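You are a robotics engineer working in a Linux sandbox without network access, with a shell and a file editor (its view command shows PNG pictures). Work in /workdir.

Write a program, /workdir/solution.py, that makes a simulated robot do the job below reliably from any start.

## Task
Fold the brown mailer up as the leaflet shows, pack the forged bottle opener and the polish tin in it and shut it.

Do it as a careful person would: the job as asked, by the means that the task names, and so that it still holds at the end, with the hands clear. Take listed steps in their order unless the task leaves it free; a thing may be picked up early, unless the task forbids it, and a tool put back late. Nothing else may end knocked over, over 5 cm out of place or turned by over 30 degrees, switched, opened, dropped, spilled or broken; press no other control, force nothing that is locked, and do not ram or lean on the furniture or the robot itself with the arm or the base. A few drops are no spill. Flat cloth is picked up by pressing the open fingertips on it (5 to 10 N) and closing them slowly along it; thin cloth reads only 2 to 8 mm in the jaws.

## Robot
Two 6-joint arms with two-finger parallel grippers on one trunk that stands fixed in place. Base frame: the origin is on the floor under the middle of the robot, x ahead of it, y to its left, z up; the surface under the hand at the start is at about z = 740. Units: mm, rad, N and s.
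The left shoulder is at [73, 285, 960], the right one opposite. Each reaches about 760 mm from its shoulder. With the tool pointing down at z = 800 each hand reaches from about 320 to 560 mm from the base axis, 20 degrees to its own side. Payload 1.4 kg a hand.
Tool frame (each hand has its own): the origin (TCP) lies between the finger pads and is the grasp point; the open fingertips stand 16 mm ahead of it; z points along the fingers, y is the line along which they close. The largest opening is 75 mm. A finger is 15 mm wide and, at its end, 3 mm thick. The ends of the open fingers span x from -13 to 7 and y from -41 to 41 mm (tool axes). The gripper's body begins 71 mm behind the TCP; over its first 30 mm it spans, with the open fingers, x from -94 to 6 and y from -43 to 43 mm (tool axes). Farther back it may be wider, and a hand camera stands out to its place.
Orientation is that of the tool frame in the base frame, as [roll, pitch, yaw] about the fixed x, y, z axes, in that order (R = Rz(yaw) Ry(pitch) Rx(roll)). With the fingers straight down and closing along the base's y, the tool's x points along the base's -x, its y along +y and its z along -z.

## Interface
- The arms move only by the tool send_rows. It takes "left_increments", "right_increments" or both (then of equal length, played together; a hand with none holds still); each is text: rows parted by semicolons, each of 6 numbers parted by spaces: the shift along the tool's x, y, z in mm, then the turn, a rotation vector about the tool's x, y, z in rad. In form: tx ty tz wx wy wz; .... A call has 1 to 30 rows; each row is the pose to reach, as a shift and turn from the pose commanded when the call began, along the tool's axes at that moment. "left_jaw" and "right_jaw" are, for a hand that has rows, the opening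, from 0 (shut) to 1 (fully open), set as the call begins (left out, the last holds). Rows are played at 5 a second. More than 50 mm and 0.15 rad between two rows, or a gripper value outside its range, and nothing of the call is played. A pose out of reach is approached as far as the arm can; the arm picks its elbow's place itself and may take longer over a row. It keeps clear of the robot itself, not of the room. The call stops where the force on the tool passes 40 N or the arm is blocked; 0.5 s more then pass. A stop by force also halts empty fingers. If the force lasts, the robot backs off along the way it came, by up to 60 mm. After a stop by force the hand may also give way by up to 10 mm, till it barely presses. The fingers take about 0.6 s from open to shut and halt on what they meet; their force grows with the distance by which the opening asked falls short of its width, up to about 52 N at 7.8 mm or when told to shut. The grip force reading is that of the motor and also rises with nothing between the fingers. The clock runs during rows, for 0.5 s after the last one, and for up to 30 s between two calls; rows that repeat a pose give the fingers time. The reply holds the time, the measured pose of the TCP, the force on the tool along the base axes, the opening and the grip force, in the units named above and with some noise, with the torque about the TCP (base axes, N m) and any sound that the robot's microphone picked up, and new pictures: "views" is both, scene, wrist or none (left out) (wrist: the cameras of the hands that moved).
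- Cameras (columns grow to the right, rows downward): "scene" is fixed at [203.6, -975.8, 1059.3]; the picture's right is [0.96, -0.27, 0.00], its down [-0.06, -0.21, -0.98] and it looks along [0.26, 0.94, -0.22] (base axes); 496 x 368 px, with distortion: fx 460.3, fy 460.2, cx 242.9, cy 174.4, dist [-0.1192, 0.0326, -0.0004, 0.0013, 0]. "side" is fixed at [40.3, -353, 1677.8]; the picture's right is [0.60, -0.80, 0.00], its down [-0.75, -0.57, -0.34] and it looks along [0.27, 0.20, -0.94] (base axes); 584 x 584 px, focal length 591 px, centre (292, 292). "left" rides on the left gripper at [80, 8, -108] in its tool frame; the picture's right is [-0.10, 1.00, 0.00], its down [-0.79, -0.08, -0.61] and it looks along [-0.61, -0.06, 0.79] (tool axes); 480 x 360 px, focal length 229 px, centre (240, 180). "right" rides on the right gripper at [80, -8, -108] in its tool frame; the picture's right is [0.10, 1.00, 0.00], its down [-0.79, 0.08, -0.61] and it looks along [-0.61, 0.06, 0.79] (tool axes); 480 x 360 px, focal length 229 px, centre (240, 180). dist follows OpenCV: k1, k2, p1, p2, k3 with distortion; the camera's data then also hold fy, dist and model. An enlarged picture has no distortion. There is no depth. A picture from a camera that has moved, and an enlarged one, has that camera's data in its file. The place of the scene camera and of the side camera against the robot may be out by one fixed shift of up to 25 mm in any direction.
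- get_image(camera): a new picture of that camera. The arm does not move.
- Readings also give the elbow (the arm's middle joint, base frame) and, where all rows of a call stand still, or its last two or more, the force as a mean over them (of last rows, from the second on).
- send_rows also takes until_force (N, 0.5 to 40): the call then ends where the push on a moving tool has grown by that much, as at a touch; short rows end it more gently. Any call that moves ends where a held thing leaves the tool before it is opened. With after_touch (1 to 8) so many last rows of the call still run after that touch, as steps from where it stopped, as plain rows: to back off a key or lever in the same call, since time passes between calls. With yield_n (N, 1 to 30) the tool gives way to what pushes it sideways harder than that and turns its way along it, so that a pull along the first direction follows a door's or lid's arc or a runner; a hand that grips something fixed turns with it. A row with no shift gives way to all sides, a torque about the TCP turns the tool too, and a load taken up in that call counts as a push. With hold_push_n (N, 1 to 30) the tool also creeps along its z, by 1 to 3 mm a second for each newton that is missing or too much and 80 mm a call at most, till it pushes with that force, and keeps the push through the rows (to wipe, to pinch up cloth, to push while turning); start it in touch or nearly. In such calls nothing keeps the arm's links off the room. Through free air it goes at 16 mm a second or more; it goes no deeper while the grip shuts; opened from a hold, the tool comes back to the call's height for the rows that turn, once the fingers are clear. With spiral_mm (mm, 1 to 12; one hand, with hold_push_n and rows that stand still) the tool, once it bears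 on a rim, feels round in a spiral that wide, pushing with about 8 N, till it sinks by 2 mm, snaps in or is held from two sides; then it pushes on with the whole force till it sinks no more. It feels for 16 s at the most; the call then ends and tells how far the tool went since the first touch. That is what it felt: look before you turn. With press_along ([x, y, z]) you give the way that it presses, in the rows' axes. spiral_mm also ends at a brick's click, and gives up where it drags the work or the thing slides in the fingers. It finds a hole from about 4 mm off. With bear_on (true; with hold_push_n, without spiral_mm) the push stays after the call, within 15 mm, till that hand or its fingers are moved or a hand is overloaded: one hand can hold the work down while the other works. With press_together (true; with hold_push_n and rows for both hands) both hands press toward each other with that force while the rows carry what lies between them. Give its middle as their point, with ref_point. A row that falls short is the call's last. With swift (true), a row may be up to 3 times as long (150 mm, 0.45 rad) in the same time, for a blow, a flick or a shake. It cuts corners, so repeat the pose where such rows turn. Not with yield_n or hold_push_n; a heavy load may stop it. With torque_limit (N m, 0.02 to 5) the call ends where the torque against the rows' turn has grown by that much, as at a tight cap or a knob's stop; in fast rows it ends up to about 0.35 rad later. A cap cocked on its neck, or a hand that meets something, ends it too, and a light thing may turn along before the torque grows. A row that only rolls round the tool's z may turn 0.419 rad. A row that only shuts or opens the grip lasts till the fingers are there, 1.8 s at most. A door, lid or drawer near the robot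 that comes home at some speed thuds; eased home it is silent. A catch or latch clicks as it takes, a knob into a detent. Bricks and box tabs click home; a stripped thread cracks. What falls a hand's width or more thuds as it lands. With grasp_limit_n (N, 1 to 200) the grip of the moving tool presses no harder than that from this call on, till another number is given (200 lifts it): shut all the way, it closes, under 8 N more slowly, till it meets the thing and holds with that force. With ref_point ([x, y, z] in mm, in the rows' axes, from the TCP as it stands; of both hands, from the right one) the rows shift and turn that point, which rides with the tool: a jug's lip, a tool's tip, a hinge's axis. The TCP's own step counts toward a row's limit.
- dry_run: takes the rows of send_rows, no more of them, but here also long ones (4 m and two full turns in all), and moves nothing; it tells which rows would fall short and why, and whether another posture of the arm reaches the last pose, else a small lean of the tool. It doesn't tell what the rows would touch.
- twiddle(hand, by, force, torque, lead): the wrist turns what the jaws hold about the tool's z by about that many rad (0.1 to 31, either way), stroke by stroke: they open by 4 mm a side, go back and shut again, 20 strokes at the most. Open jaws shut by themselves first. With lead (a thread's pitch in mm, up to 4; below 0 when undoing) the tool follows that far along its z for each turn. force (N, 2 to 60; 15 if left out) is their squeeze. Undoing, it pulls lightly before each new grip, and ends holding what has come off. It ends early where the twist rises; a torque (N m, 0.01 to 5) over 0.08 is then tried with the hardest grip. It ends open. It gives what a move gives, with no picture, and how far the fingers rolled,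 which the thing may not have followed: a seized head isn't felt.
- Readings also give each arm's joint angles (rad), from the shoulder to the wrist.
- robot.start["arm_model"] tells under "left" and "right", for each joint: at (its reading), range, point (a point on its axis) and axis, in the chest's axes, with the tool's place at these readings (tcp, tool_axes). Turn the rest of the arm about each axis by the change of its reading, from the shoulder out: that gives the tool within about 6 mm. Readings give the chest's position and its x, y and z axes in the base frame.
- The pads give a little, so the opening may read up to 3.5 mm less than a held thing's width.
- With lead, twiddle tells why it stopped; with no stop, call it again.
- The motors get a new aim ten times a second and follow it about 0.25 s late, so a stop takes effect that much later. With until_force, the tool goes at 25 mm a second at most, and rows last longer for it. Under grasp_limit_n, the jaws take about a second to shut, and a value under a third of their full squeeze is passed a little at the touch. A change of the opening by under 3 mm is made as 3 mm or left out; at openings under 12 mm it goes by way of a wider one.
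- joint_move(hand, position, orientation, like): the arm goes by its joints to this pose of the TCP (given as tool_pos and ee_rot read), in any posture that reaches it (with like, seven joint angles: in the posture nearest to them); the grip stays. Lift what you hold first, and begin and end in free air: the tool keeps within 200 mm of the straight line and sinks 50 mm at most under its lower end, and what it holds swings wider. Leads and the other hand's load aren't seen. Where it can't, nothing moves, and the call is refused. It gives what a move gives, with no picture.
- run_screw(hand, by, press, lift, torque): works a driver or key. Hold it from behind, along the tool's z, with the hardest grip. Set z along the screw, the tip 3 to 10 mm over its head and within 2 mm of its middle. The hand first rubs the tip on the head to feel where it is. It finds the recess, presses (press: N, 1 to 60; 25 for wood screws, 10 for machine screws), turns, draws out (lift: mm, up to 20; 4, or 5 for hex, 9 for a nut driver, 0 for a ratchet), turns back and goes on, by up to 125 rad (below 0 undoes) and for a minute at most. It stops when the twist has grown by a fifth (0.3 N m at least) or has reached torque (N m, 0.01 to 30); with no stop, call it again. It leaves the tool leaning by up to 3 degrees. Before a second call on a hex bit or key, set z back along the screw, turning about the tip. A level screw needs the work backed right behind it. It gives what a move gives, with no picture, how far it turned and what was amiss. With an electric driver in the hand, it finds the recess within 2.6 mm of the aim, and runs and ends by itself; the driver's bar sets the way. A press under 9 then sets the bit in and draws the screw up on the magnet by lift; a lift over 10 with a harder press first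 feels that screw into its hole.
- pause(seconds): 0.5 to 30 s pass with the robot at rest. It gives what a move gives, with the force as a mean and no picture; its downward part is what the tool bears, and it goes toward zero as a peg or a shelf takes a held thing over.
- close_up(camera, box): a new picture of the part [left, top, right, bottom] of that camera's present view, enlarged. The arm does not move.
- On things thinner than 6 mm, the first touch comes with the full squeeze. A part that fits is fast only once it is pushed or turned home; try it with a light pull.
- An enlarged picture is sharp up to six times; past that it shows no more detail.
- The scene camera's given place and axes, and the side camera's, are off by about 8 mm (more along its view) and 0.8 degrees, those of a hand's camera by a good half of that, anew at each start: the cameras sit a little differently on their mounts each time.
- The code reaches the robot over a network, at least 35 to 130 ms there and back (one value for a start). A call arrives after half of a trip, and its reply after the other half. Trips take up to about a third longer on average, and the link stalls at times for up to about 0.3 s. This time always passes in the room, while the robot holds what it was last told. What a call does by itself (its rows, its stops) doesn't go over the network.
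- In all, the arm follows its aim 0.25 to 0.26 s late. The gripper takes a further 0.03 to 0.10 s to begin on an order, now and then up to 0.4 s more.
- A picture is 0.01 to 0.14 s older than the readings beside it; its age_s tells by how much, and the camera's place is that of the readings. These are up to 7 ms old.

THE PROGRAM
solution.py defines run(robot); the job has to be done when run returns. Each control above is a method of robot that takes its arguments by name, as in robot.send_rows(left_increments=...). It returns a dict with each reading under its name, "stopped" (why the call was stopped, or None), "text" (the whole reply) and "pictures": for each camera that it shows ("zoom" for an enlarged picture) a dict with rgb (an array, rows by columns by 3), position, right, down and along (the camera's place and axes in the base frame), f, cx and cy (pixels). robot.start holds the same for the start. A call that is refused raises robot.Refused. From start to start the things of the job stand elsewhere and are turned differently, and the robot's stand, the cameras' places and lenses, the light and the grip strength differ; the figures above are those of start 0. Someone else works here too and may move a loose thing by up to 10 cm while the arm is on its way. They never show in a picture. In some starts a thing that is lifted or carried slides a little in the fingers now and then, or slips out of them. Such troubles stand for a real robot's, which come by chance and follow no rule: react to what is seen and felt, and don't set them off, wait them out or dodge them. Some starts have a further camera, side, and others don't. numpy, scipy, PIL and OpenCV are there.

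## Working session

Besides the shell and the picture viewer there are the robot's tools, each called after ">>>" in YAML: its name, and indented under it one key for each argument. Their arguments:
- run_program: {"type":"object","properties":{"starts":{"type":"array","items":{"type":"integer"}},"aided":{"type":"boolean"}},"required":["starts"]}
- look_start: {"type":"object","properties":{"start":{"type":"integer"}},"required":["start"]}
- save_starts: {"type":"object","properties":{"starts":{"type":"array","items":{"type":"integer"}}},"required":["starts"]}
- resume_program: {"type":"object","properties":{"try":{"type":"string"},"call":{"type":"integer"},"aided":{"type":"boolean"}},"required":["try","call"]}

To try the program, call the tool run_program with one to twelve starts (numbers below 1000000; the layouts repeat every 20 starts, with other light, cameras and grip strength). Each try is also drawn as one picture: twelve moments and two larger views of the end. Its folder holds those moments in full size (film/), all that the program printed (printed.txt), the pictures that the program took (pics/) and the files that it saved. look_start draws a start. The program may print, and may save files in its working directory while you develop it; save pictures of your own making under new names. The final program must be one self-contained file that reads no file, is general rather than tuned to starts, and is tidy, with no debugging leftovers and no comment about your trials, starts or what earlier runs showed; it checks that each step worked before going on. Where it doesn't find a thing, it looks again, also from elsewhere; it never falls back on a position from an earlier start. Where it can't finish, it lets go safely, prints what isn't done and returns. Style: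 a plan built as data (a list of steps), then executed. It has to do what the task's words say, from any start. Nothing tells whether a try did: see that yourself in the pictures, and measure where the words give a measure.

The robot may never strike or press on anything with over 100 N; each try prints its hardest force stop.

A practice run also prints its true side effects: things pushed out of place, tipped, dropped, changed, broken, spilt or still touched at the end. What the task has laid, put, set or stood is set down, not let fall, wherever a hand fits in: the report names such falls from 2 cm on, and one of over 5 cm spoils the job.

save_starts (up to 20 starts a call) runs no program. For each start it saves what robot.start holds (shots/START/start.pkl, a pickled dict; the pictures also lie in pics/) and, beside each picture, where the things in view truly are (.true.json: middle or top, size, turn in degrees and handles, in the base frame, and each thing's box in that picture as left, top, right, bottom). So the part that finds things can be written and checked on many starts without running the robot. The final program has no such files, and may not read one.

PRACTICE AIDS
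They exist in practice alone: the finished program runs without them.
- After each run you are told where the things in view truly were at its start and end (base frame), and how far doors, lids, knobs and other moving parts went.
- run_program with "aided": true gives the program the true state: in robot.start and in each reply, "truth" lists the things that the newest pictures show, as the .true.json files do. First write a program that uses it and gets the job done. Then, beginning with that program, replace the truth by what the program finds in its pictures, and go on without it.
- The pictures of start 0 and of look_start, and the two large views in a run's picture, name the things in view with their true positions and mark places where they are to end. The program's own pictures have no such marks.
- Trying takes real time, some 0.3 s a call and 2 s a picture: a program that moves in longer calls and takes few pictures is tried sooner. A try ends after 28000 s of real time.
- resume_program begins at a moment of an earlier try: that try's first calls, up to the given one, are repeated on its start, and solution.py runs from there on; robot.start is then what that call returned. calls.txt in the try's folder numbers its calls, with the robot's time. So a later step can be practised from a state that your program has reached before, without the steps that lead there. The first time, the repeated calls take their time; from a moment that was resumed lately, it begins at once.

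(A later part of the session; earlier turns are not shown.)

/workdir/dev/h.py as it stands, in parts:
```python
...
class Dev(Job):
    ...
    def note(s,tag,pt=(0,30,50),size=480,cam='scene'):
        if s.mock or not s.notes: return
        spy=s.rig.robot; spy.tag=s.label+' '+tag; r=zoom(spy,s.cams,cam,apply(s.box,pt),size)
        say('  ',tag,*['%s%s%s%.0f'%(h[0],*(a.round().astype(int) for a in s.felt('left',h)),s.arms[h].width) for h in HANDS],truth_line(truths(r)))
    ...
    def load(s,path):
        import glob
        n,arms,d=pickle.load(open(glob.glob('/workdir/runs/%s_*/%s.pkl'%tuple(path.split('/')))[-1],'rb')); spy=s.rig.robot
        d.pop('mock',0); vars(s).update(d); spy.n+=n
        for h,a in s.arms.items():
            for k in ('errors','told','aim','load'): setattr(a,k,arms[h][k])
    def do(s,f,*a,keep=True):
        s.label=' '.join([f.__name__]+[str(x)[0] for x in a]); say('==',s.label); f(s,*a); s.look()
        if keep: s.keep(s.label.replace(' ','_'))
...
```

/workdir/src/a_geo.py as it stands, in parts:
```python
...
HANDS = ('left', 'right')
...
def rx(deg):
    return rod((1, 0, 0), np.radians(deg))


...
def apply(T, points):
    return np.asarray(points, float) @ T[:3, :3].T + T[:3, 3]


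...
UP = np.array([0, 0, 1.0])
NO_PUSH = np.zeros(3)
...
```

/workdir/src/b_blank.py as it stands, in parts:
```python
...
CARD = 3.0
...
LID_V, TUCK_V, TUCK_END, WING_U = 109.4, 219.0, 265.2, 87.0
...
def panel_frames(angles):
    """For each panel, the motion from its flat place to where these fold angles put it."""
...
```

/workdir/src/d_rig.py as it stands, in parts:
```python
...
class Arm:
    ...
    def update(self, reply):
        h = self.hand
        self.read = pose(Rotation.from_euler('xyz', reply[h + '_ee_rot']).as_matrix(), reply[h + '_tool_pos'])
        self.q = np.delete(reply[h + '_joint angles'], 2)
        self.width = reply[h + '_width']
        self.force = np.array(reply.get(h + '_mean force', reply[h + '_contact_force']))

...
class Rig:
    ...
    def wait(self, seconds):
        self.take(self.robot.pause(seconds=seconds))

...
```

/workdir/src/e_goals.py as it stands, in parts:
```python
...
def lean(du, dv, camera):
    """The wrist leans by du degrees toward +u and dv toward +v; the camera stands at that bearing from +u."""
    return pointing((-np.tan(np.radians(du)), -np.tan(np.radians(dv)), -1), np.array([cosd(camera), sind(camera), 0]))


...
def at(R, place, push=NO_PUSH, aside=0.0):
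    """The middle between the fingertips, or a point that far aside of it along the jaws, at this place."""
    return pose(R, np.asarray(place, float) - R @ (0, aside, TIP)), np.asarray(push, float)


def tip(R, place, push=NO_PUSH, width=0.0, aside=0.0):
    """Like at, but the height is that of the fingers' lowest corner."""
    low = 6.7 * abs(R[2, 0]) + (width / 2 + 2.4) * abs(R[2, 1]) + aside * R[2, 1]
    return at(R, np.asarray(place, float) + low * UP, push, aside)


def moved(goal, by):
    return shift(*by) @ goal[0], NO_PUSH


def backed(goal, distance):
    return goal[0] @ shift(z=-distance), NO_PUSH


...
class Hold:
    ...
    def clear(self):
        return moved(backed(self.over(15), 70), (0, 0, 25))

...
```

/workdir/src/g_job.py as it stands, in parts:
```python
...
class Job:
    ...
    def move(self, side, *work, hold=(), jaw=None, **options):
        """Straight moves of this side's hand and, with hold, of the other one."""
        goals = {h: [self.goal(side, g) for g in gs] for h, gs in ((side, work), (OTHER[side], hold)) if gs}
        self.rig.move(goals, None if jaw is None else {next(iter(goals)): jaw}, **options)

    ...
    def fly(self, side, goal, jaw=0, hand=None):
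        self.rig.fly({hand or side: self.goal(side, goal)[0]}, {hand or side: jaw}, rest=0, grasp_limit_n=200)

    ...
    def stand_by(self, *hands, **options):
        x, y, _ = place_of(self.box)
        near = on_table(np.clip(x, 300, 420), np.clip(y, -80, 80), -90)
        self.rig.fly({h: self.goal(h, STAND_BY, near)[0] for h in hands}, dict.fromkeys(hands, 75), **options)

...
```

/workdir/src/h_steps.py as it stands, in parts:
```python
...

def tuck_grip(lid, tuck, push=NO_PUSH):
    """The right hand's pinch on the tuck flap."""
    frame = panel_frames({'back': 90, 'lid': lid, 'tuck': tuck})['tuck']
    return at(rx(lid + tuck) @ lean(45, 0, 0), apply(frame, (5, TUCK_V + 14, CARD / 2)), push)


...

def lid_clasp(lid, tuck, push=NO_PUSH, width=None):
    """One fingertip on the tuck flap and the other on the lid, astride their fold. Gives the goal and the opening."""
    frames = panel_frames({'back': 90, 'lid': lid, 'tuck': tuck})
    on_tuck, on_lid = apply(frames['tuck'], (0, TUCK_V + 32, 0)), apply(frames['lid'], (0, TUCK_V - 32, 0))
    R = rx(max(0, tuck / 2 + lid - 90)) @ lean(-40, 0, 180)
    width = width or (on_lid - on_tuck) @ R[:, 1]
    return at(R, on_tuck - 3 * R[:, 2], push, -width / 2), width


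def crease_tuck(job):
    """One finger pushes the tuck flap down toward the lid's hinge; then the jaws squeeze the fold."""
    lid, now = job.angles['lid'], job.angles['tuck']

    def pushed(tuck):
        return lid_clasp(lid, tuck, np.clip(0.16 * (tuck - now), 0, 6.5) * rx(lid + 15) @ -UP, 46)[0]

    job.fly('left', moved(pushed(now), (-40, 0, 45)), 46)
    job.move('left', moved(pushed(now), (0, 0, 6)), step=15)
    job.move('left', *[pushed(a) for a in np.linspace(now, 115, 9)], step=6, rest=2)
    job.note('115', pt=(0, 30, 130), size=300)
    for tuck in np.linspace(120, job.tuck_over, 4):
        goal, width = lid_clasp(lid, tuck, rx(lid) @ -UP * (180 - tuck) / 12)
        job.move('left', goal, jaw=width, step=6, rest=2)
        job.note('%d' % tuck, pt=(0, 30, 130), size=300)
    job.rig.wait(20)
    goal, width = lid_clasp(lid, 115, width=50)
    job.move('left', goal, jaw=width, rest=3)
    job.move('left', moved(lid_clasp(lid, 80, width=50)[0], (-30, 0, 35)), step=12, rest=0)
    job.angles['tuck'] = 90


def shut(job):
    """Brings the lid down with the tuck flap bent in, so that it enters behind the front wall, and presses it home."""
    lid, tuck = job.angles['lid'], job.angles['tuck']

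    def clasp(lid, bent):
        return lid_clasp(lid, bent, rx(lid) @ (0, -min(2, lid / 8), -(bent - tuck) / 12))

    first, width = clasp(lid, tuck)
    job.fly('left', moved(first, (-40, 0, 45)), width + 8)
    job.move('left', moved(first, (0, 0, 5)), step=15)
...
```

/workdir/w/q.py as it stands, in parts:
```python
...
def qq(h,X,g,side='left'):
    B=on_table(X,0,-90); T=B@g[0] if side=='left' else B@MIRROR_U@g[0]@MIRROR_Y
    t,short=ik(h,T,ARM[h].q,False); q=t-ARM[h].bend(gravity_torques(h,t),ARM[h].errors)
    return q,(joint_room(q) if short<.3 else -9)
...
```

```bash
cd /workdir && cat sheet.py last.sh mk.sh dev/mock.py dev/clear.py w/q.py; ls start0 start0/pics shots/0
```

```text
import sys,pickle,glob,cv2,numpy as np
def sheet(run,cols=4,sel=None,w=470,cams=None):
    d=sorted(glob.glob('/workdir/runs/%s*'%run))[-1]; L=pickle.load(open(d+'/log.pkl','rb')); ims=[]
    for i,(n,k,r,tag) in enumerate(L):
        if i==0: continue
        for c,p in (r.get('pictures') or {}).items():
            if cams and c not in cams: continue
            im=p['rgb'][:,:,::-1].astype('f4'); im=np.clip(im*125/im.mean()*.85,0,255).astype('u1'); s=w/im.shape[1]; im=cv2.resize(im,None,fx=s,fy=s,interpolation=cv2.INTER_AREA)
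            H=int(w*.75); o=np.zeros((H,w,3),'u1'); a=max(0,(im.shape[0]-H)//2); im=im[a:a+H]; o[:im.shape[0],:im.shape[1]]=im[:,:w]
            cv2.putText(o,'%d %s'%(len(ims),tag),(3,14),0,.5,(0,255,255),1); ims.append(o)
    print(d,len(ims))
    if sel: ims=[ims[i] for i in sel if -len(ims)<=i<len(ims)]
    while len(ims)%cols: ims.append(ims[0]*0)
    cv2.imwrite('/workdir/w/o.png',np.vstack([np.hstack(ims[i:i+cols]) for i in range(0,len(ims),cols)]))
if __name__=='__main__':
    a=sys.argv; sheet(a[1],int(a[2]) if len(a)>2 else 4,list(eval(a[3])) if len(a)>3 and a[3] else None,int(a[4]) if len(a)>4 else 400,a[5].split(',') if len(a)>5 else None)
#!/bin/bash
cd /workdir; d=$(ls -d runs/${1}* | tail -1); echo $d; sed -E 's/[LR]front ear (89|90), //g;s/[LR]back ear (89|90),? ?//g;s/[LR]outer (89|90), //g;s/[LR]inner 9[0-9], //g;s/[LR]rim (8[0-9]|9[0-3]),? ?//g' $d/say.txt | cut -c1-330; tail -5 $d/printed.txt 2>/dev/null
#!/bin/bash
cd /workdir; cat src/[a-h]_*.py dev/h.py "$@" > solution.py; python3 -c "import ast;ast.parse(open('solution.py').read())"
"""Kinematic stand-in for the robot: lints a dev program for reach and clearances."""
import sys,pickle,glob,runpy,os,numpy as np
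from scipy.spatial.transform import Rotation
G=runpy.run_path('/workdir/solution.py'); globals().update({k:v for k,v in G.items() if not k.startswith('__')})
exec(open('/workdir/dev/clear.py').read())
class Mock:
    is_mock=True
    class Refused(Exception): pass
    def __init__(s,r):
        s.q={h:np.delete(r[h+'_joint angles'],2) for h in HANDS}; s.T={h:fk(h,s.q[h]) for h in HANDS}; s.w={h:r[h+'_width'] for h in HANDS}; s.n=0; s.t=0; s.start=s.reply(); s.job=None
    def reply(s):
        r={'stopped':None,'text':'click','pictures':{},'t':s.t}
        for h in HANDS:
            r.update({h+'_tool_pos':s.T[h][:3,3],h+'_ee_rot':Rotation.from_matrix(s.T[h][:3,:3]).as_euler('xyz'),h+'_joint angles':np.insert(s.q[h],2,0),h+'_width':s.w[h],h+'_contact_force':[0,0,0],h+'_finger_force':0})
        return r
    def send_rows(s,**k):
        s.n+=1; rows={h:[np.array(x.split(),float) for x in k[h+'_increments'].split(';')] for h in HANDS if h+'_increments' in k}
        T0=dict(s.T); worst={}; job=s.job; f=sys._getframe()
        while f and f.f_code.co_name!='play': f=f.f_back
        plan,first=f.f_locals['rows'],0; names=[]
        while f:
            if 'solution' in f.f_code.co_filename: names.append('%s:%d'%(f.f_code.co_name,f.f_lineno))
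            f=f.f_back
        for h in rows:
            if h+'_jaw' in k: s.w[h]=k[h+'_jaw']*75
        for i in range(len(next(iter(rows.values())))):
            s.t+=.2; C={}
            for h in rows:
                T=T0[h]@pose(rotv(rows[h][i][3:]),rows[h][i][:3]); d=inv(s.T[h])@T
                if np.linalg.norm(d[:3,3])>50 or np.linalg.norm(logr(d[:3,:3]))>.15: print(s.n,'ROW TOO LONG',h,i)
                s.T[h]=T; q,e=ik(h,T,s.q[h]); s.q[h]=plan[h][first+i][0]
                if e>1: worst['reach '+h]=-round(e)
                if job.box is not None and not getattr(job,'blind',0):
                    c=clear(inv(job.box)@job.arms[h].tool(s.q[h]),s.w[h],job.angles,tips=False)
                    if c[0]<4: key='%s %s/%s'%(h[0],c[1],c[2]); worst[key]=min(worst.get(key,99),c[0])
            S={h:spheres(h,ik(h,s.T[h],s.q[h])[0],s.w[h]) for h in HANDS}
            for name,d in [('arms',gap(S['left'],S['right']))]+[('plate '+h,plate_gap(S[h])) for h in rows]:
                if d<(24 if name=='arms' else 8): worst[name]=min(worst.get(name,99),round(d))
        s.t+=.6
        if worst: print([n for n in names if n.split(':')[0] not in('play','move','fly','do','main','run','move_both','fly_both')],job.label[-1:],worst)
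        return s.reply()
    def __getattr__(s,n): return lambda **k:s.reply()
d=sorted(glob.glob('/workdir/runs/%s*'%sys.argv[1]))[-1]; L=pickle.load(open(d+'/log.pkl','rb'))
os.makedirs('/tmp/m',exist_ok=True); os.chdir('/tmp/m')
if os.path.exists('say.txt'): os.remove('say.txt')
i=int(sys.argv[2]) if len(sys.argv)>2 else -1
while 'left_joint angles' not in L[i][2]: i-=1
m=Mock(L[i][2]); ARGS=sys.argv[3:]; run.__globals__['ARGS']=ARGS
_b=G['begin']
def begin2(robot):
    job=_b(robot); load=job.load
    def load2(p):
        load(p)
        for h,a in job.arms.items(): m.T[h]=a.told; m.q[h]=a.aim
        job.rig.take(m.reply())
    job.load=load2; return job
run.__globals__['begin']=begin2; run.__globals__['holding']=lambda *a:True
run(m)
print('ok',m.n,'calls',round(m.t),'s',[l for l in open('say.txt') if 'FAILED' in l] if os.path.exists('say.txt') else '')
"""Offline clearances: gripper against panels, table, plate and the other arm."""
from scipy.spatial import ConvexHull
exec(open('/workdir/dev/shapes.py').read())
def _pts():
    P={}
    for n,p in PANELS.items():
        o=np.array(p[3],float); u,v=np.meshgrid(np.arange(o[:,0].min(),o[:,0].max(),5),np.arange(o[:,1].min(),o[:,1].max(),5)); m=inside(p[3],u,v)
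        q=np.vstack([np.c_[u[m],v[m]],edge_samples(p[3],3)[0],o]); P[n]=np.c_[q,np.full(len(q),1.5)]
    return P
_P=_pts(); _H={}; _C={}
def hulls(W):
    W=round(W)
    if W not in _H:
        parts=gripper_parts(W)+[np.array([(x,y,z) for x in (-14,72) for y in (-8,8) for z in (-96,-118)],float)]
        _H[W]=([ConvexHull(p).equations for p in parts],np.vstack(parts))
    return _H[W]
PARTN=['tip','finger','tip','finger','body','motor','camera','bracket']
def cloud(angles):
    k=tuple(sorted((a,round(b)) for a,b in angles.items()))
    if k not in _C:
        F=panel_frames(angles); _C[k]=(np.vstack([apply(F[n],p) for n,p in _P.items()]),np.concatenate([[n]*len(p) for n,p in _P.items()]))
    return _C[k]
def clear(T,W,angles,skip=(),tips=True):
    """T: tool in the box frame. Least clearance to the panels, with names."""
    P,N=cloud(angles); m=~np.isin(N,skip) if skip else slice(None); p=apply(inv(T),P[m]); N=N[m]; best=(99,'','')
    for E,name in zip(hulls(W)[0],PARTN):
        if name=='tip' and not tips: continue
        d=(p@E[:,:3].T+E[:,3]).max(1)-1.5; i=d.argmin()
        if d[i]<best[0]: best=(round(d[i]),name,str(N[i]))
    V=hulls(W)[1]; w=apply(T,V[V[:,2]<0])[:,2].min()
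    if w<best[0]: best=(round(w),'hand','table')
    return best
MU=np.diag([-1.,1,1,1]); MY=np.diag([1.,-1,1,1])
def own(h,T): return T if h=='left' else MU@T@MY
import runpy,pickle,sys,numpy as np
G=runpy.run_path('/workdir/solution.py'); globals().update({k:v for k,v in G.items() if not k.startswith('__')})
exec(open('/workdir/dev/clear.py').read())
ARM={h:Arm(h) for h in HANDS}
for h,a in ARM.items(): a.q=np.array([0.3,0.7,1.3,1.0,1.57,0.0])
def qq(h,X,g,side='left'):
    B=on_table(X,0,-90); T=B@g[0] if side=='left' else B@MIRROR_U@g[0]@MIRROR_Y
    t,short=ik(h,T,ARM[h].q,False); q=t-ARM[h].bend(gravity_torques(h,t),ARM[h].errors)
    return q,(joint_room(q) if short<.3 else -9)
def both_gap(X,gl,gr,wl=0,wr=0):
    a,b=qq('left',X,gl),qq('right',X,gr); A,Bq=spheres('left',a[0],wl),spheres('right',b[0],wr)
    return round(gap(A,Bq)),round(a[1],2),round(b[1],2),round(min(plate_gap(A),plate_gap(Bq)))
shots/0:
pics
start.pkl

start0:
pics

start0/pics:
000_left.json
000_left.png
000_right.json
000_right.png
000_scene.json
000_scene.png
000_side.json
000_side.png
```

View /workdir/runs/068_start4/film.png

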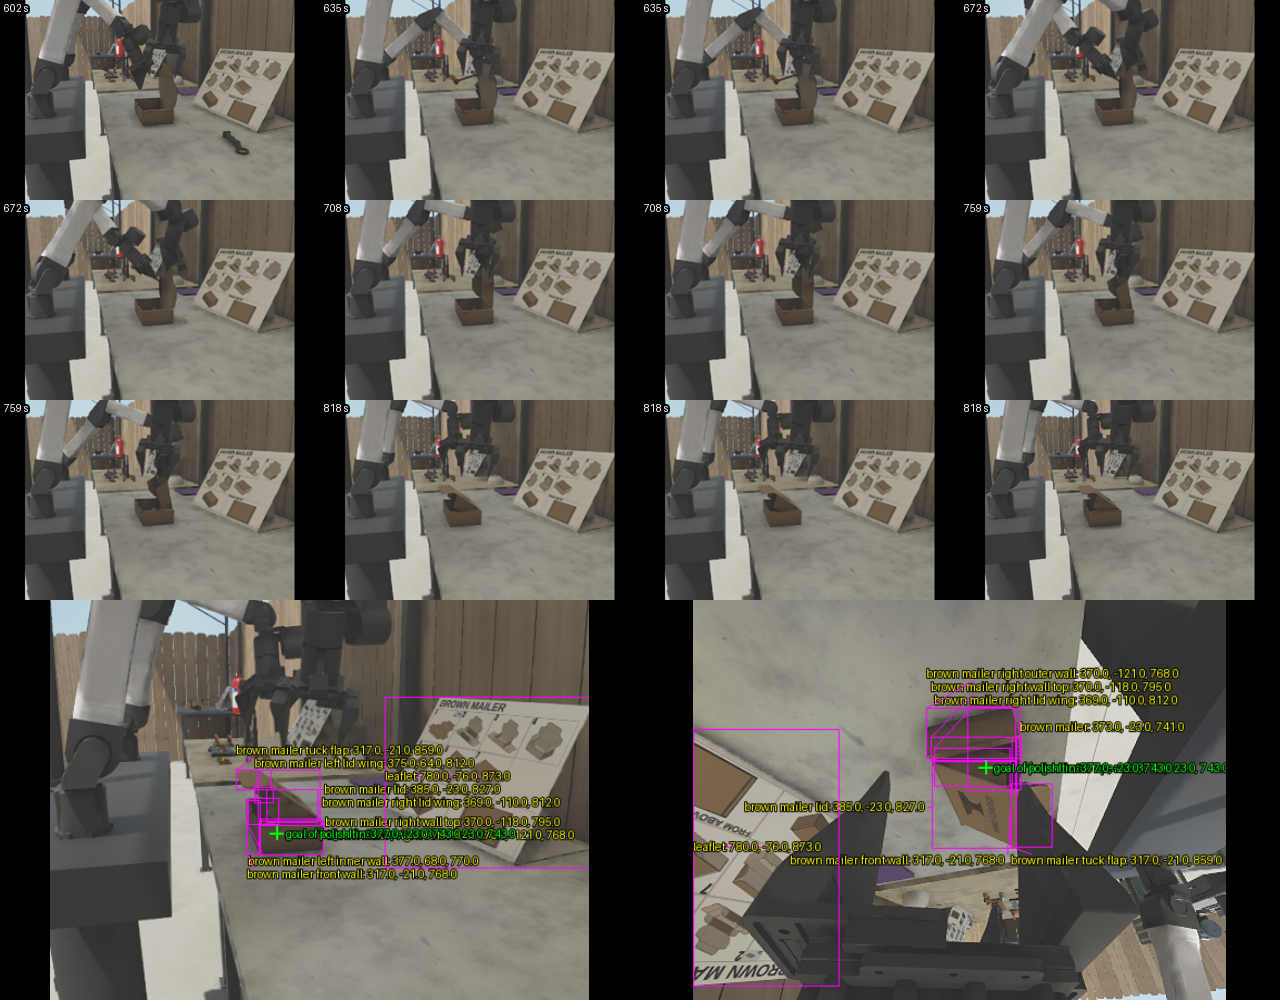

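```bash
cd /workdir && cat > w/q4.py <<'E'
exec(open('/workdir/w/q.py').read())
def tg(lid,tuck,du,u,r=14):
    frame = panel_frames({'back': 90, 'lid': lid, 'tuck': tuck})['tuck']
    return at(rx(lid + tuck) @ lean(du, 0, 0), apply(frame, (u, TUCK_V + r, CARD / 2)))
for X in (385,420):
  for du in (45,55,65,72):
    for u in (20,40):
        out=[]
        for t in (0,45,80,90,100,110,120):
            lid=-min(t,75)/7.5
            g=tg(lid,t,du,u); q,room=qq('right',X,g)
            c=clear(g[0],3,{'back':90,'lid':lid,'tuck':t,'front':90,'left wing':92,'right wing':92,**{h+' '+k:90 for h in HANDS for k in('outer','rim','inner','front ear','back ear')}},skip=('tuck',))
            out.append('%d:%.2f/%d%s'%(t,room,c[0],c[2][-4:] if c[0]<6 else ''))
        print(X,du,u,*out)
E
python3 w/q4.py
```

```text
385 45 20 0:0.80/6 45:0.85/6 80:0.42/6 90:0.09/6 100:-0.22/5lid 110:-0.47/4wing 120:-0.65/-1wing
385 45 40 0:0.77/6 45:0.81/6 80:0.40/6 90:0.06/3wing 100:-0.26/-1wing 110:-0.52/-5wing 120:-0.71/-10wing
385 55 20 0:0.67/6 45:0.79/6 80:0.35/6 90:0.05/5wing 100:-0.21/-2wing 110:-0.44/-8wing 120:-0.61/-12wing
385 55 40 0:0.65/5lid 45:0.76/5lid 80:0.33/2wing 90:0.03/-4wing 100:-0.25/-10wing 110:-0.48/-13wing 120:-0.66/-15wing
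385 65 20 0:0.51/5lid 45:0.72/5lid 80:0.29/-1wing 90:0.05/-7wing 100:-0.18/-7wing 110:-0.37/-7wing 120:-0.52/-10wing
385 65 40 0:0.48/5lid 45:0.67/5lid 80:0.28/0wing 90:0.03/-5wing 100:-0.21/-12wing 110:-0.41/-13wing 120:-0.57/-15wing
385 72 20 0:0.40/5lid 45:0.57/5lid 80:0.26/-4wing 90:0.05/-9wing 100:-0.14/-10wing 110:-0.30/-9wing 120:-0.43/-9wing
385 72 40 0:0.36/5lid 45:0.52/5lid 80:0.26/-3wing 90:0.04/-6wing 100:-0.16/-11wing 110:-0.34/-13wing 120:-0.48/-13wing
420 45 20 0:0.69/6 45:0.92/6 80:0.48/6 90:0.17/6 100:-0.12/5lid 110:-0.36/4wing 120:-0.54/-1wing
420 45 40 0:0.67/6 45:0.89/6 80:0.46/6 90:0.14/3wing 100:-0.16/-1wing 110:-0.40/-5wing 120:-0.59/-10wing
420 55 20 0:0.66/6 45:0.91/6 80:0.42/6 90:0.15/5wing 100:-0.11/-2wing 110:-0.32/-8wing 120:-0.49/-12wing
420 55 40 0:0.64/5lid 45:0.86/5lid 80:0.41/2wing 90:0.12/-4wing 100:-0.14/-10wing 110:-0.36/-13wing 120:-0.53/-15wing
420 65 20 0:0.49/5lid 45:0.69/5lid 80:0.38/-1wing 90:0.14/-7wing 100:-0.07/-7wing 110:-0.25/-7wing 120:-0.40/-10wing
420 65 40 0:0.47/5lid 45:0.64/5lid 80:0.37/0wing 90:0.13/-5wing 100:-0.10/-12wing 110:-0.29/-13wing 120:-0.44/-15wing
420 72 20 0:0.38/5lid 45:0.54/5lid 80:0.35/-4wing 90:0.15/-9wing 100:-0.03/-10wing 110:-0.19/-9wing 120:-0.32/-9wing
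420 72 40 0:0.35/5lid 45:0.49/5lid 80:0.35/-3wing 90:0.14/-6wing 100:-0.05/-11wing 110:-0.22/-13wing 120:-0.36/-13wing
```

```bash
cd /workdir && python3 - <<'E'
s=open('src/h_steps.py').read()
i=s.index('def lid_clasp')
s=s[:i]+'''def lid_clasp(lid, tuck, push=NO_PUSH, width=None):
    """One fingertip on the tuck flap and the other on the lid, astride their fold. Gives the goal and the opening."""
    frames = panel_frames({'back': 90, 'lid': lid, 'tuck': tuck})
    on_tuck, on_lid = apply(frames['tuck'], (-8, TUCK_V + 33, 0)), apply(frames['lid'], (-8, TUCK_V - 25, 0))
    R = rx(max(0, tuck / 2 + lid - 90)) @ lean(-40, 0, 180)
    width = width or (on_lid - on_tuck) @ R[:, 1]
    return at(R, on_tuck - 4 * R[:, 2], push, -width / 2), width


def shut(job):
    """The right hand bends the tuck flap; the left takes it over, clasps the fold and brings the lid down."""
    lid, now = job.angles['lid'], job.angles['tuck']

    def pushed(lid, tuck, newtons):
        return lid_clasp(lid, tuck, newtons * rx(lid + 15) @ -UP, 48)[0]

    job.fly('right', backed(tuck_grip(lid, now, u=28), 70), 44)
    job.move('right', tuck_grip(lid, now, u=28), step=15)
    job.move('right', tuck_grip(lid, now, u=28), jaw=0, rest=5)
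    job.move('right', *[tuck_grip(-a / 7.5, a, (0, 1.5, -5), 28) for a in np.linspace(now, 90, 8)], rest=2)
    job.note('90', pt=(0, 30, 130), size=300)
    job.fly('left', moved(pushed(-10, 82, 0), (-40, 0, 45)), 48)
    job.move('left', moved(pushed(-10, 82, 0), (0, 0, 8)), step=15)
    job.move('left', pushed(-10, 82, 0), pushed(-10, 88, 6), step=5, rest=2)
    job.note('landed', pt=(0, 30, 130), size=300)
    job.move('right', tuck_grip(-10, 88, u=28), jaw=25, rest=4)
    job.move('right', backed(tuck_grip(-10, 88, u=28), 80), rest=0)
    job.note('left', pt=(0, 30, 130), size=300)
    job.stand_by('right', rest=0)
    job.move('left', pushed(-5, 100, 7), pushed(0, 112, 8), step=5, rest=2)
    job.note('112', pt=(0, 30, 130), size=300)
    for lid, bent in ((0, 120), (30, 120), (55, 120), (66, 120), (73, 118)):
        goal, width = lid_clasp(lid, bent, rx(lid) @ (0, -min(2, lid / 8), -5))
        job.move('left', goal, jaw=width, step=8, rest=2)
        job.note('%d %d' % (lid, bent), pt=(0, 0, 90), size=300)

    def top(lid, push=2):
        place = apply(panel_frames({'back': 90, 'lid': lid})['lid'], (0, TUCK_V - 25, -2))
        return at(rx(40) @ lean(-40, 0, 180), place, -push * UP, 30)

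    job.move('left', top(73), jaw=60, rest=2)
    job.note('opened', pt=(0, 0, 90), size=300)
    job.move('left', top(80), top(90), top(90, 10), step=6, rest=3)
    job.note('home', pt=(0, 0, 90), size=300)
    job.move('left', moved(top(90), (0, -10, 80)), step=10)
    job.angles.update(lid=90, tuck=90)
'''
s=s.replace("def tuck_grip(lid, tuck, push=NO_PUSH):","def tuck_grip(lid, tuck, push=NO_PUSH, u=5):").replace("apply(frame, (5, TUCK_V + 14","apply(frame, (u, TUCK_V + 14")
open('src/h_steps.py','w').write(s)
E
cat > dev/y6.py <<'E'
def main(job):
    job.load('068/crease_wing_r_T')
    job.do(shut); job.rig.wait(30); job.note('later',pt=(0,0,60),size=300)
E
./mk.sh dev/y6.py && python3 dev/mock.py 068 -1
```

```text
ok 0 calls 0 s ['FAILED the right hand does not reach [418.  69. 953.] ["s.label=\' \'.join([f.__name__]+[str(x)[0] for x in a]); say(\'==\',s.label); f(s,*a); s.look()", "job.fly(\'right\', backed(tuck_grip(lid, now, u=28), 70), 44)", \'self.rig.fly({hand or side: self.goal(side, goal)[0]}, {hand or side: jaw}, rest=0, grasp_limit_n=20\']\n']
```

```bash
cd /workdir && python3 - <<'E'
s=open('src/h_steps.py').read()
s=s.replace("job.fly('right', backed(tuck_grip(lid, now, u=28), 70), 44)","job.fly('left', backed(tuck_grip(lid, now, u=28), 70), 44, 'right')")
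s=s.replace("job.move('right', tuck_grip(lid, now, u=28), step=15)","job.move('left', hold=[tuck_grip(lid, now, u=28)], step=15)")
s=s.replace("job.move('right', tuck_grip(lid, now, u=28), jaw=0, rest=5)","job.move('left', hold=[tuck_grip(lid, now, u=28)], jaw=0, rest=5)")
s=s.replace("job.move('right', *[tuck_grip(-a / 7.5, a, (0, 1.5, -5), 28) for a in np.linspace(now, 90, 8)], rest=2)","job.move('left', hold=[tuck_grip(-a / 7.5, a, (0, 1.5, -5), 28) for a in np.linspace(now, 90, 8)], rest=2)")
s=s.replace("job.move('right', tuck_grip(-10, 88, u=28), jaw=25, rest=4)","job.move('left', hold=[tuck_grip(-10, 88, u=28)], jaw=25, rest=4)")
s=s.replace("job.move('right', backed(tuck_grip(-10, 88, u=28), 80), rest=0)","job.move('left', hold=[backed(tuck_grip(-10, 88, u=28), 80)], rest=0)")
open('src/h_steps.py','w').write(s)
E
./mk.sh dev/y6.py && python3 dev/mock.py 068 -1
```

```text
['shut:1240'] t {'r finger/tuck': -3}
['shut:1241'] t {'r finger/tuck': -12}
['shut:1245'] t {'l finger/tuck': 1}
['shut:1247'] t {'r finger/tuck': -10}
['shut:1248'] t {'r finger/tuck': -9}
['stand_by:751', 'shut:1250'] t {'r finger/tuck': 0}
['shut:1251'] t {'l finger/tuck': -8}
['shut:1255'] t {'l finger/tuck': -5}
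['shut:1255'] t {'l finger/tuck': -15}
['shut:1255'] t {'l body/tuck': -12}
ok 20 calls 41 s []
```

>>> resume_program:
  try: "068_start4"
  call: 326
  aided: true

```text
start 4: the program ran to its end; ended at 799 s after 33 calls; force stops 0; side effects: none; picture: runs/069_start4/film.png
truly, at the start (base frame, mm): brown mailer middle [350.0, -43.0, 741.0], turned -95.0 degrees; forged bottle opener middle [582.0, -356.0, 750.0], turned -98.0 degrees; brown mailer inside top [354.0, -43.0, 743.0], turned -95.0 degrees; polish tin middle [524.0, 154.0, 750.0], turned -44.0 degrees; brown mailer left inner wall middle [365.0, 141.0, 741.0], turned to 0.0 degrees (shut 90.0, open 0.0); brown mailer right inner wall middle [335.0, -227.0, 741.0], turned to 0.0 degrees (shut 90.0, open 0.0); brown mailer left wall top middle [362.0, 111.0, 741.0], turned to 0.0 degrees (shut 90.0, open 0.0); brown mailer right wall top middle [337.0, -197.0, 741.0], turned to 0.0 degrees (shut 90.0, open 0.0); brown mailer left front ear middle [278.0, 83.0, 741.0], turned to -0.0 degrees (shut 90.0, open 0.0); brown mailer left outer wall middle [360.0, 82.0, 741.0], turned to -0.0 degrees (shut 90.0, open 0.0); brown mailer right front ear middle [259.0, -156.0, 741.0], turned to -0.0 degrees (shut 90.0, open 0.0); brown mailer right outer wall middle [340.0, -168.0, 741.0], turned to -0.0 degrees (shut 90.0, open 0.0); brown mailer left back ear middle [441.0, 70.0, 741.0], turned to 0.0 degrees (shut 90.0, open 0.0)
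truly, at the end (base frame, mm): brown mailer middle [375.0, -23.0, 741.0], turned -95.0 degrees; forged bottle opener middle [396.0, -23.0, 753.0], turned -94.0 degrees; brown mailer inside top [379.0, -23.0, 743.0], turned -95.0 degrees; polish tin middle [358.0, -19.0, 753.0], turned -28.0 degrees; brown mailer left lid wing middle [400.0, 65.0, 839.0], turned to 82.3 degrees (shut 90.0, open 0.0); brown mailer right lid wing middle [384.0, -112.0, 838.0], turned to 88.0 degrees (shut 90.0, open 0.0); brown mailer left wall top middle [384.0, 72.0, 795.0], turned to 81.4 degrees (shut 90.0, open 0.0); brown mailer right wall top middle [367.0, -118.0, 795.0], turned to 82.6 degrees (shut 90.0, open 0.0); brown mailer left outer wall middle [384.0, 75.0, 768.0], turned to 89.5 degrees (shut 90.0, open 0.0); brown mailer right outer wall middle [367.0, -121.0, 768.0], turned to 89.5 degrees (shut 90.0, open 0.0); brown mailer left inner wall middle [383.0, 68.0, 769.0], turned to 97.7 degrees (shut 90.0, open 0.0); brown mailer right inner wall middle [367.0, -114.0, 769.0], turned to 96.6 degrees (shut 90.0, open 0.0); brown mailer tuck flap middle [366.0, -22.0, 890.0], turned to 79.3 degrees (shut 90.0, open 0.0); brown mailer left back ear middle [415.0, 69.0, 767.0], turned to 89.5 degrees (shut 90.0, open 0.0); brown mailer lid middle [410.0, -26.0, 845.0], turned to 23.7 degrees (shut 90.0, open 0.0); brown mailer front wall middle [319.0, -18.0, 768.0], turned to 89.4 degrees (shut 90.0, open 0.0)
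truly, parts that move: brown mailer left inner wall turns from 90 (shut) to 0 (open) degrees: 0 at the start, 0 to 97.7 on the way, 97.7 at the end; brown mailer right inner wall turns from 90 (shut) to 0 (open) degrees: 0 at the start, 0 to 96.6 on the way, 96.6 at the end; brown mailer left wall top turns from 90 (shut) to 0 (open) degrees: 0 at the start, 0 to 81.5 on the way, 81.4 at the end; brown mailer right wall top turns from 90 (shut) to 0 (open) degrees: 0 at the start, 0 to 82.6 on the way, 82.6 at the end; brown mailer left front ear turns from 90 (shut) to 0 (open) degrees: -0 at the start, -0 to -0 on the way, -0 at the end; brown mailer left outer wall turns from 90 (shut) to 0 (open) degrees: -0 at the start, -0 to 89.5 on the way, 89.5 at the end; brown mailer right front ear turns from 90 (shut) to 0 (open) degrees: -0 at the start, -0 to -0 on the way, -0 at the end; brown mailer right outer wall turns from 90 (shut) to 0 (open) degrees: -0 at the start, -0 to 89.5 on the way, 89.5 at the end
```

```bash
cd /workdir && ./last.sh && python3 sheet.py 069 4 '' 330 zoom
```

```text
runs/069_start4
== shut
   90 l[-201  -51  190][-1  0  1]75 r[ 29  65 169][-3  6 -7]2 [420, -27, 746] -93 5 | back 89, front 90, Lwing 92, lid -4, Rwing 90, tuck 89
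   landed l[-11  68 175][ 0  0 -6]48 r[ 29  65 168][-3  6 -7]2 [421, -27, 746] -93 4 | back 89, front 90, Lwing 92, lid -4, Rwing 90, tuck 89
   left l[-13  61 167][-1  2 -3]48 r[ 86   5 174][-2  4 -1]25 [421, -27, 743] -93 2 | back 89, Lwing 92, lid -4, Rwing 90, tuck 98
   112 l[-17  44 143][-1  2 -1]48 r[206 -39 190][ 0  0 -1]75 [421, -28, 741] -93 0 | back 89, front 90, Lwing 92, Rwing 86, tuck 124
   0 120 l[-15  38 144][-1  1 -1]31 r[206 -39 190][ 0  0 -1]75 [421, -27, 741] -92 0 | back 90, front 90, Lwing 92, lid 2, Rwing 86, tuck 129
   30 120 l[-13  12 124][-1 -2 -2]31 r[206 -39 190][ 0  0 -1]75 [421, -27, 741] -92 0 | back 92, front 90, Lwing 92, lid 21, Rwing 86, tuck 137
   55 120 l[-13 -12  97][-5 -5  3]31 r[206 -39 190][ 0  0 -1]75 [421, -28, 741] -92 0 | back 92, front 90, Lwing 92, lid 48, Rwing 87, tuck 138
   66 120 l[-13 -18  87][-1 -1 -2]31 r[206 -39 190][ 0  0 -1]75 [421, -27, 741] -92 0 | back 92, front 90, Lwing 92, lid 57, Rwing 88, tuck 138
   73 118 l[-12 -21  78][ 1  2 -5]32 r[206 -39 190][ 0  0 -1]75 [421, -27, 741] -92 0 | back 92, front 90, Lwing 92, lid 63, Rwing 88, tuck 137
   opened l[  2 -34  78][ 2  0 -7]60 r[206 -39 190][ 0  0 -1]75 [413, -36, 741] -91 0 | back 92, front 90, Lwing 92, lid 57, Rwing 88, tuck 81
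   home l[ 10 -25  80][  7   4 -25]59 r[206 -39 190][ 0  0 -1]75 [413, -36, 741] -91 0 | back 91, front 91, Lwing 92, lid 54, Rwing 88, tuck 80
look 357 t=768 [375, -23, 741] -95 0 | back 90, front 89, Lwing 82, lid 24, Rwing 88, tuck 79
checkpoint shut 357
   later l[-204  -13  191][ 1  0 -2]75 r[208  15 192][ 0  0 -2]75 [375, -23, 741] -95 0 | back 90, front 89, Lwing 82, lid 24, Rwing 88, tuck 79
/workdir/runs/069_start4 12
```

View /workdir/w/o.png

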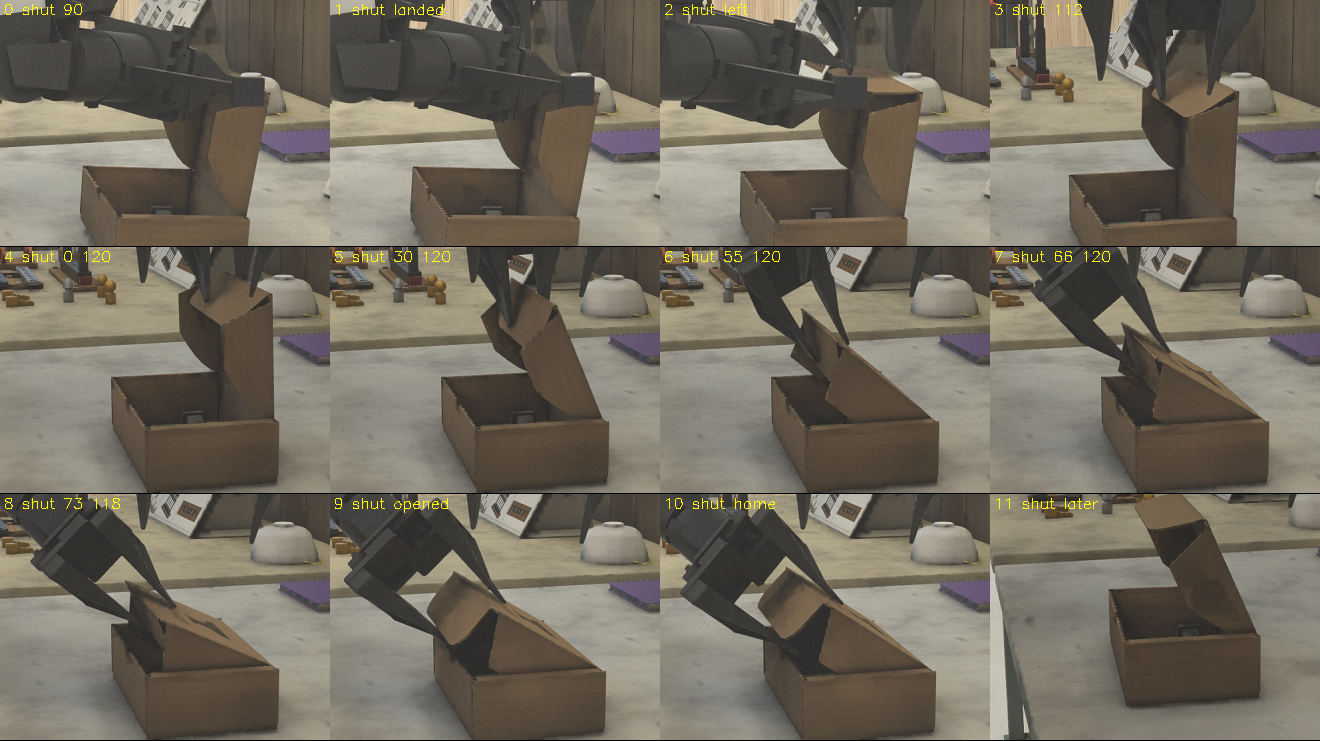

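```bash
cd /workdir && python3 - <<'E'
s=open('src/h_steps.py').read()
i=s.index('def lid_clasp')
s=s[:i]+'''def lid_clasp(lid, tuck, push=NO_PUSH, width=None):
    """One fingertip on the tuck flap and the other on the lid, astride their fold. Gives the goal and the opening."""
    frames = panel_frames({'back': 90, 'lid': lid, 'tuck': tuck})
    on_tuck, on_lid = apply(frames['tuck'], (-8, TUCK_V + 30, 0)), apply(frames['lid'], (-8, TUCK_V - 25, 0))
    R = rx(max(0, tuck / 2 + lid - 95)) @ lean(-40, 0, 180)
    width = width or (on_lid - on_tuck) @ R[:, 1]
    return at(R, on_tuck - 5 * R[:, 2], push, -width / 2), width


def shut(job):
    """The right hand bends the tuck flap; the left takes it over, clasps the fold and brings the lid down."""
    lid, now = job.angles['lid'], job.angles['tuck']

    def pushed(lid, tuck, newtons):
        return lid_clasp(lid, tuck, newtons * rx(lid + 15) @ -UP, 44)[0]

    def on_lid(lid, newtons=0.0, height=0.0):
        frame = panel_frames({'back': 90, 'lid': lid})['lid']
        return tip(lean(35, 0, 0), apply(frame, (30, TUCK_V - 35, -height)), newtons * frame[:3, 2])

    job.fly('left', backed(tuck_grip(lid, now, u=28), 70), 44, 'right')
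    job.move('left', hold=[tuck_grip(lid, now, u=28)], step=15)
    job.move('left', hold=[tuck_grip(lid, now, u=28)], jaw=0, rest=5)
    job.move('left', hold=[tuck_grip(-a / 12, a, (0, 0, -5), 28) for a in np.linspace(now, 86, 12)], rest=2)
    job.note('90', pt=(0, 30, 130), size=300)
    job.fly('left', moved(pushed(-6, 84, 0), (-40, 0, 45)), 44)
    job.move('left', moved(pushed(-6, 84, 0), (0, 0, 8)), step=15)
    job.move('left', pushed(-6, 84, 0), pushed(-6, 88, 5), step=5, rest=2)
    job.note('landed', pt=(0, 30, 130), size=300)
    job.move('left', hold=[tuck_grip(-6, 88, u=28)], jaw=25, rest=4)
    job.move('left', hold=[backed(tuck_grip(-6, 88, u=28), 80)], rest=0)
    job.note('left', pt=(0, 30, 130), size=300)
    job.stand_by('right', rest=0)
    job.move('left', pushed(-3, 100, 5), pushed(0, 112, 5), step=5, rest=2)
    job.note('112', pt=(0, 30, 130), size=300)
    for lid, bent in ((0, 116), (30, 116), (55, 116), (66, 116), (74, 116)):
        goal, width = lid_clasp(lid, bent, rx(lid) @ (0, -min(2.5, lid / 8), -np.interp(lid, (0, 30), (4, 1.5))))
        job.move('left', goal, jaw=width, step=8, rest=2)
        job.note('%d %d' % (lid, bent), pt=(0, 0, 90), size=300)
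    job.fly('left', backed(on_lid(70, 0, 15), 60), hand='right')
    job.move('left', hold=[on_lid(70, 0, 15), on_lid(74), on_lid(78, 5)], step=8, rest=2)
    job.note('helped', pt=(0, 0, 90), size=300)
    job.move('left', goal[0:1] + (NO_PUSH,), jaw=width + 10, rest=3)
    job.note('opened', pt=(0, 0, 90), size=300)
    job.move('left', backed(goal, 70), step=10, rest=0)
    job.note('out', pt=(0, 0, 90), size=300)
    job.move('left', hold=[on_lid(90, 6), on_lid(90, 14)], step=6, rest=3)
    job.note('home', pt=(0, 0, 90), size=300)
    job.stand_by('left', rest=0)
    job.rig.wait(30)
    job.move('left', hold=[on_lid(90, 2), on_lid(90, 0, 60)], step=10)
    job.angles.update(lid=90, tuck=90)
'''
open('src/h_steps.py','w').write(s)
E
./mk.sh dev/y6.py && python3 dev/mock.py 068 -1 | grep -v tuck
```

```text
4 ROW TOO LONG right 0
```

>>> resume_program:
  try: "068_start4"
  call: 326
  aided: true

```text
start 4: the program crashed; ended at 733 s after 4 calls; force stops 0; side effects: wares box flap is still touched; picture: runs/070_start4/film.png
truly, at the start (base frame, mm): brown mailer middle [350.0, -43.0, 741.0], turned -95.0 degrees; forged bottle opener middle [582.0, -356.0, 750.0], turned -98.0 degrees; brown mailer inside top [354.0, -43.0, 743.0], turned -95.0 degrees; polish tin middle [524.0, 154.0, 750.0], turned -44.0 degrees; brown mailer left inner wall middle [365.0, 141.0, 741.0], turned to 0.0 degrees (shut 90.0, open 0.0); brown mailer right inner wall middle [335.0, -227.0, 741.0], turned to 0.0 degrees (shut 90.0, open 0.0); brown mailer left wall top middle [362.0, 111.0, 741.0], turned to 0.0 degrees (shut 90.0, open 0.0); brown mailer right wall top middle [337.0, -197.0, 741.0], turned to 0.0 degrees (shut 90.0, open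 0.0); brown mailer left front ear middle [278.0, 83.0, 741.0], turned to -0.0 degrees (shut 90.0, open 0.0); brown mailer left outer wall middle [360.0, 82.0, 741.0], turned to -0.0 degrees (shut 90.0, open 0.0); brown mailer right front ear middle [259.0, -156.0, 741.0], turned to -0.0 degrees (shut 90.0, open 0.0); brown mailer right outer wall middle [340.0, -168.0, 741.0], turned to -0.0 degrees (shut 90.0, open 0.0); brown mailer left back ear middle [441.0, 70.0, 741.0], turned to 0.0 degrees (shut 90.0, open 0.0)
truly, at the end (base frame, mm): brown mailer middle [421.0, -27.0, 741.0], turned -93.0 degrees; forged bottle opener middle [441.0, -27.0, 753.0], turned -92.0 degrees; brown mailer inside top [425.0, -27.0, 743.0], turned -93.0 degrees; polish tin middle [403.0, -24.0, 753.0], turned -26.0 degrees; brown mailer tuck flap middle [461.0, -29.0, 919.0], turned to 49.6 degrees (shut 90.0, open 0.0); brown mailer lid middle [478.0, -30.0, 849.0], turned to 0.3 degrees (shut 90.0, open 0.0); brown mailer right lid wing middle [455.0, -116.0, 851.0], turned to 90.3 degrees (shut 90.0, open 0.0); brown mailer right wall top middle [416.0, -122.0, 795.0], turned to 82.6 degrees (shut 90.0, open 0.0); brown mailer left lid wing middle [463.0, 57.0, 851.0], turned to 91.7 degrees (shut 90.0, open 0.0); brown mailer back wall middle [478.0, -30.0, 768.0], turned to 89.5 degrees (shut 90.0, open 0.0); brown mailer right inner wall middle [417.0, -118.0, 769.0], turned to 96.6 degrees (shut 90.0, open 0.0); brown mailer right outer wall middle [416.0, -125.0, 768.0], turned to 89.5 degrees (shut 90.0, open 0.0); brown mailer front wall middle [364.0, -24.0, 768.0], turned to 89.5 degrees (shut 90.0, open 0.0); brown mailer left wall top middle [426.0, 68.0, 795.0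], turned to 81.5 degrees (shut 90.0, open 0.0); brown mailer left inner wall middle [426.0, 64.0, 769.0], turned to 97.7 degrees (shut 90.0, open 0.0); brown mailer left outer wall middle [426.0, 71.0, 768.0], turned to 89.5 degrees (shut 90.0, open 0.0)
truly, parts that move: brown mailer left inner wall turns from 90 (shut) to 0 (open) degrees: 0 at the start, 0 to 97.7 on the way, 97.7 at the end; brown mailer right inner wall turns from 90 (shut) to 0 (open) degrees: 0 at the start, 0 to 96.6 on the way, 96.6 at the end; brown mailer left wall top turns from 90 (shut) to 0 (open) degrees: 0 at the start, 0 to 81.5 on the way, 81.5 at the end; brown mailer right wall top turns from 90 (shut) to 0 (open) degrees: 0 at the start, 0 to 82.6 on the way, 82.6 at the end; brown mailer left front ear turns from 90 (shut) to 0 (open) degrees: -0 at the start, -0 to -0 on the way, -0 at the end; brown mailer left outer wall turns from 90 (shut) to 0 (open) degrees: -0 at the start, -0 to 89.5 on the way, 89.5 at the end; brown mailer right front ear turns from 90 (shut) to 0 (open) degrees: -0 at the start, -0 to -0 on the way, -0 at the end; brown mailer right outer wall turns from 90 (shut) to 0 (open) degrees: -0 at the start, -0 to 89.5 on the way, 89.5 at the end
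Traceback (most recent call last):
  File "solution.py", line 1357, in run
    try: main(job)
         ~~~~^^^^^
  File "solution.py", line 1363, in main
    job.do(shut); job.rig.wait(30); job.note('later',pt=(0,0,60),size=300)
    ~~~~~~^^^^^^
  File "solution.py", line 1347, in do
    s.label=' '.join([f.__name__]+[str(x)[0] for x in a]); say('==',s.label); f(s,*a); s.look()
                                                                              ~^^^^^^
  File "solution.py", line 1245, in shut
    job.move('left', hold=[tuck_grip(-a / 12, a, (0, 0, -5), 28) for a in np.linspace(now, 86, 12)], rest=2)
    ~~~~~~~~^^^^^^^^^^^^^^^^^^^^^^^^^^^^^^^^^^^^^^^^^^^^^^^^^^^^^^^^^^^^^^^^^^^^^^^^^^^^^^^^^^^^^^^^^^^^^^^^
  File "solution.py", line 736, in move
    self.rig.move(goals, None if jaw is None else {next(iter(goals)): jaw}, **options)
    ~~~~~~~~~~~~~^^^^^^^^^^^^^^^^^^^^^^^^^^^^^^^^^^^^^^^^^^^^^^^^^^^^^^^^^^^^^^^^^^^^^
  File "solution.py", line 586, in move
    self.play({h: self.line(h, g, step, turn) for h, g in goals.items()}, jaws, **options)
    ~~~~~~~~~^^^^^^^^^^^^^^^^^^^^^^^^^^^^^^^^^^^^^^^^^^^^^^^^^^^^^^^^^^^^^^^^^^^^^^^^^^^^^
  File "solution.py", line 568, in play
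    reply = self.take(self.robot.send_rows(**call))
                      ~~~~~~~~~~~~~~~~~~~~^^^^^^^^
  File "solution.py", line 1284, in g
    r=f(**k); s.log.append((name,k,r,s.tag))
Refused: row 1 steps farther than a row can; nothing moved
```

```bash
cd /workdir && ./last.sh && python3 sheet.py 070 4 'range(2,14)' 330 zoom
```

```text
runs/070_start4
== shut
           ~~~~~~~~~~~~^^
Refused: row 1 steps farther than a row can; nothing moved
/workdir/runs/070_start4 0Traceback (most recent call last):
  File "/workdir/sheet.py", line 16, in <module>
    a=sys.argv; sheet(a[1],int(a[2]) if len(a)>2 else 4,list(eval(a[3])) if len(a)>3 and a[3] else None,int(a[4]) if len(a)>4 else 400,a[5].split(',') if len(a)>5 else None)
                ~~~~~^^^^^^^^^^^^^^^^^^^^^^^^^^^^^^^^^^^^^^^^^^^^^^^^^^^^^^^^^^^^^^^^^^^^^^^^^^^^^^^^^^^^^^^^^^^^^^^^^^^^^^^^^^^^^^^^^^^^^^^^^^^^^^^^^^^^^^^^^^^^^^^^^^^^^^^^
  File "/workdir/sheet.py", line 14, in sheet
    cv2.imwrite('/workdir/w/o.png',np.vstack([np.hstack(ims[i:i+cols]) for i in range(0,len(ims),cols)]))
                                   ~~~~~~~~~^^^^^^^^^^^^^^^^^^^^^^^^^^^^^^^^^^^^^^^^^^^^^^^^^^^^^^^^^^^^
    return _nx.concatenate(arrs, 0, dtype=dtype, casting=casting)
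           ~~~~~~~~~~~~~~~^^^^^^^^^^^^^^^^^^^^^^^^^^^^^^^^^^^^^^^
ValueError: need at least one array to concatenate
```

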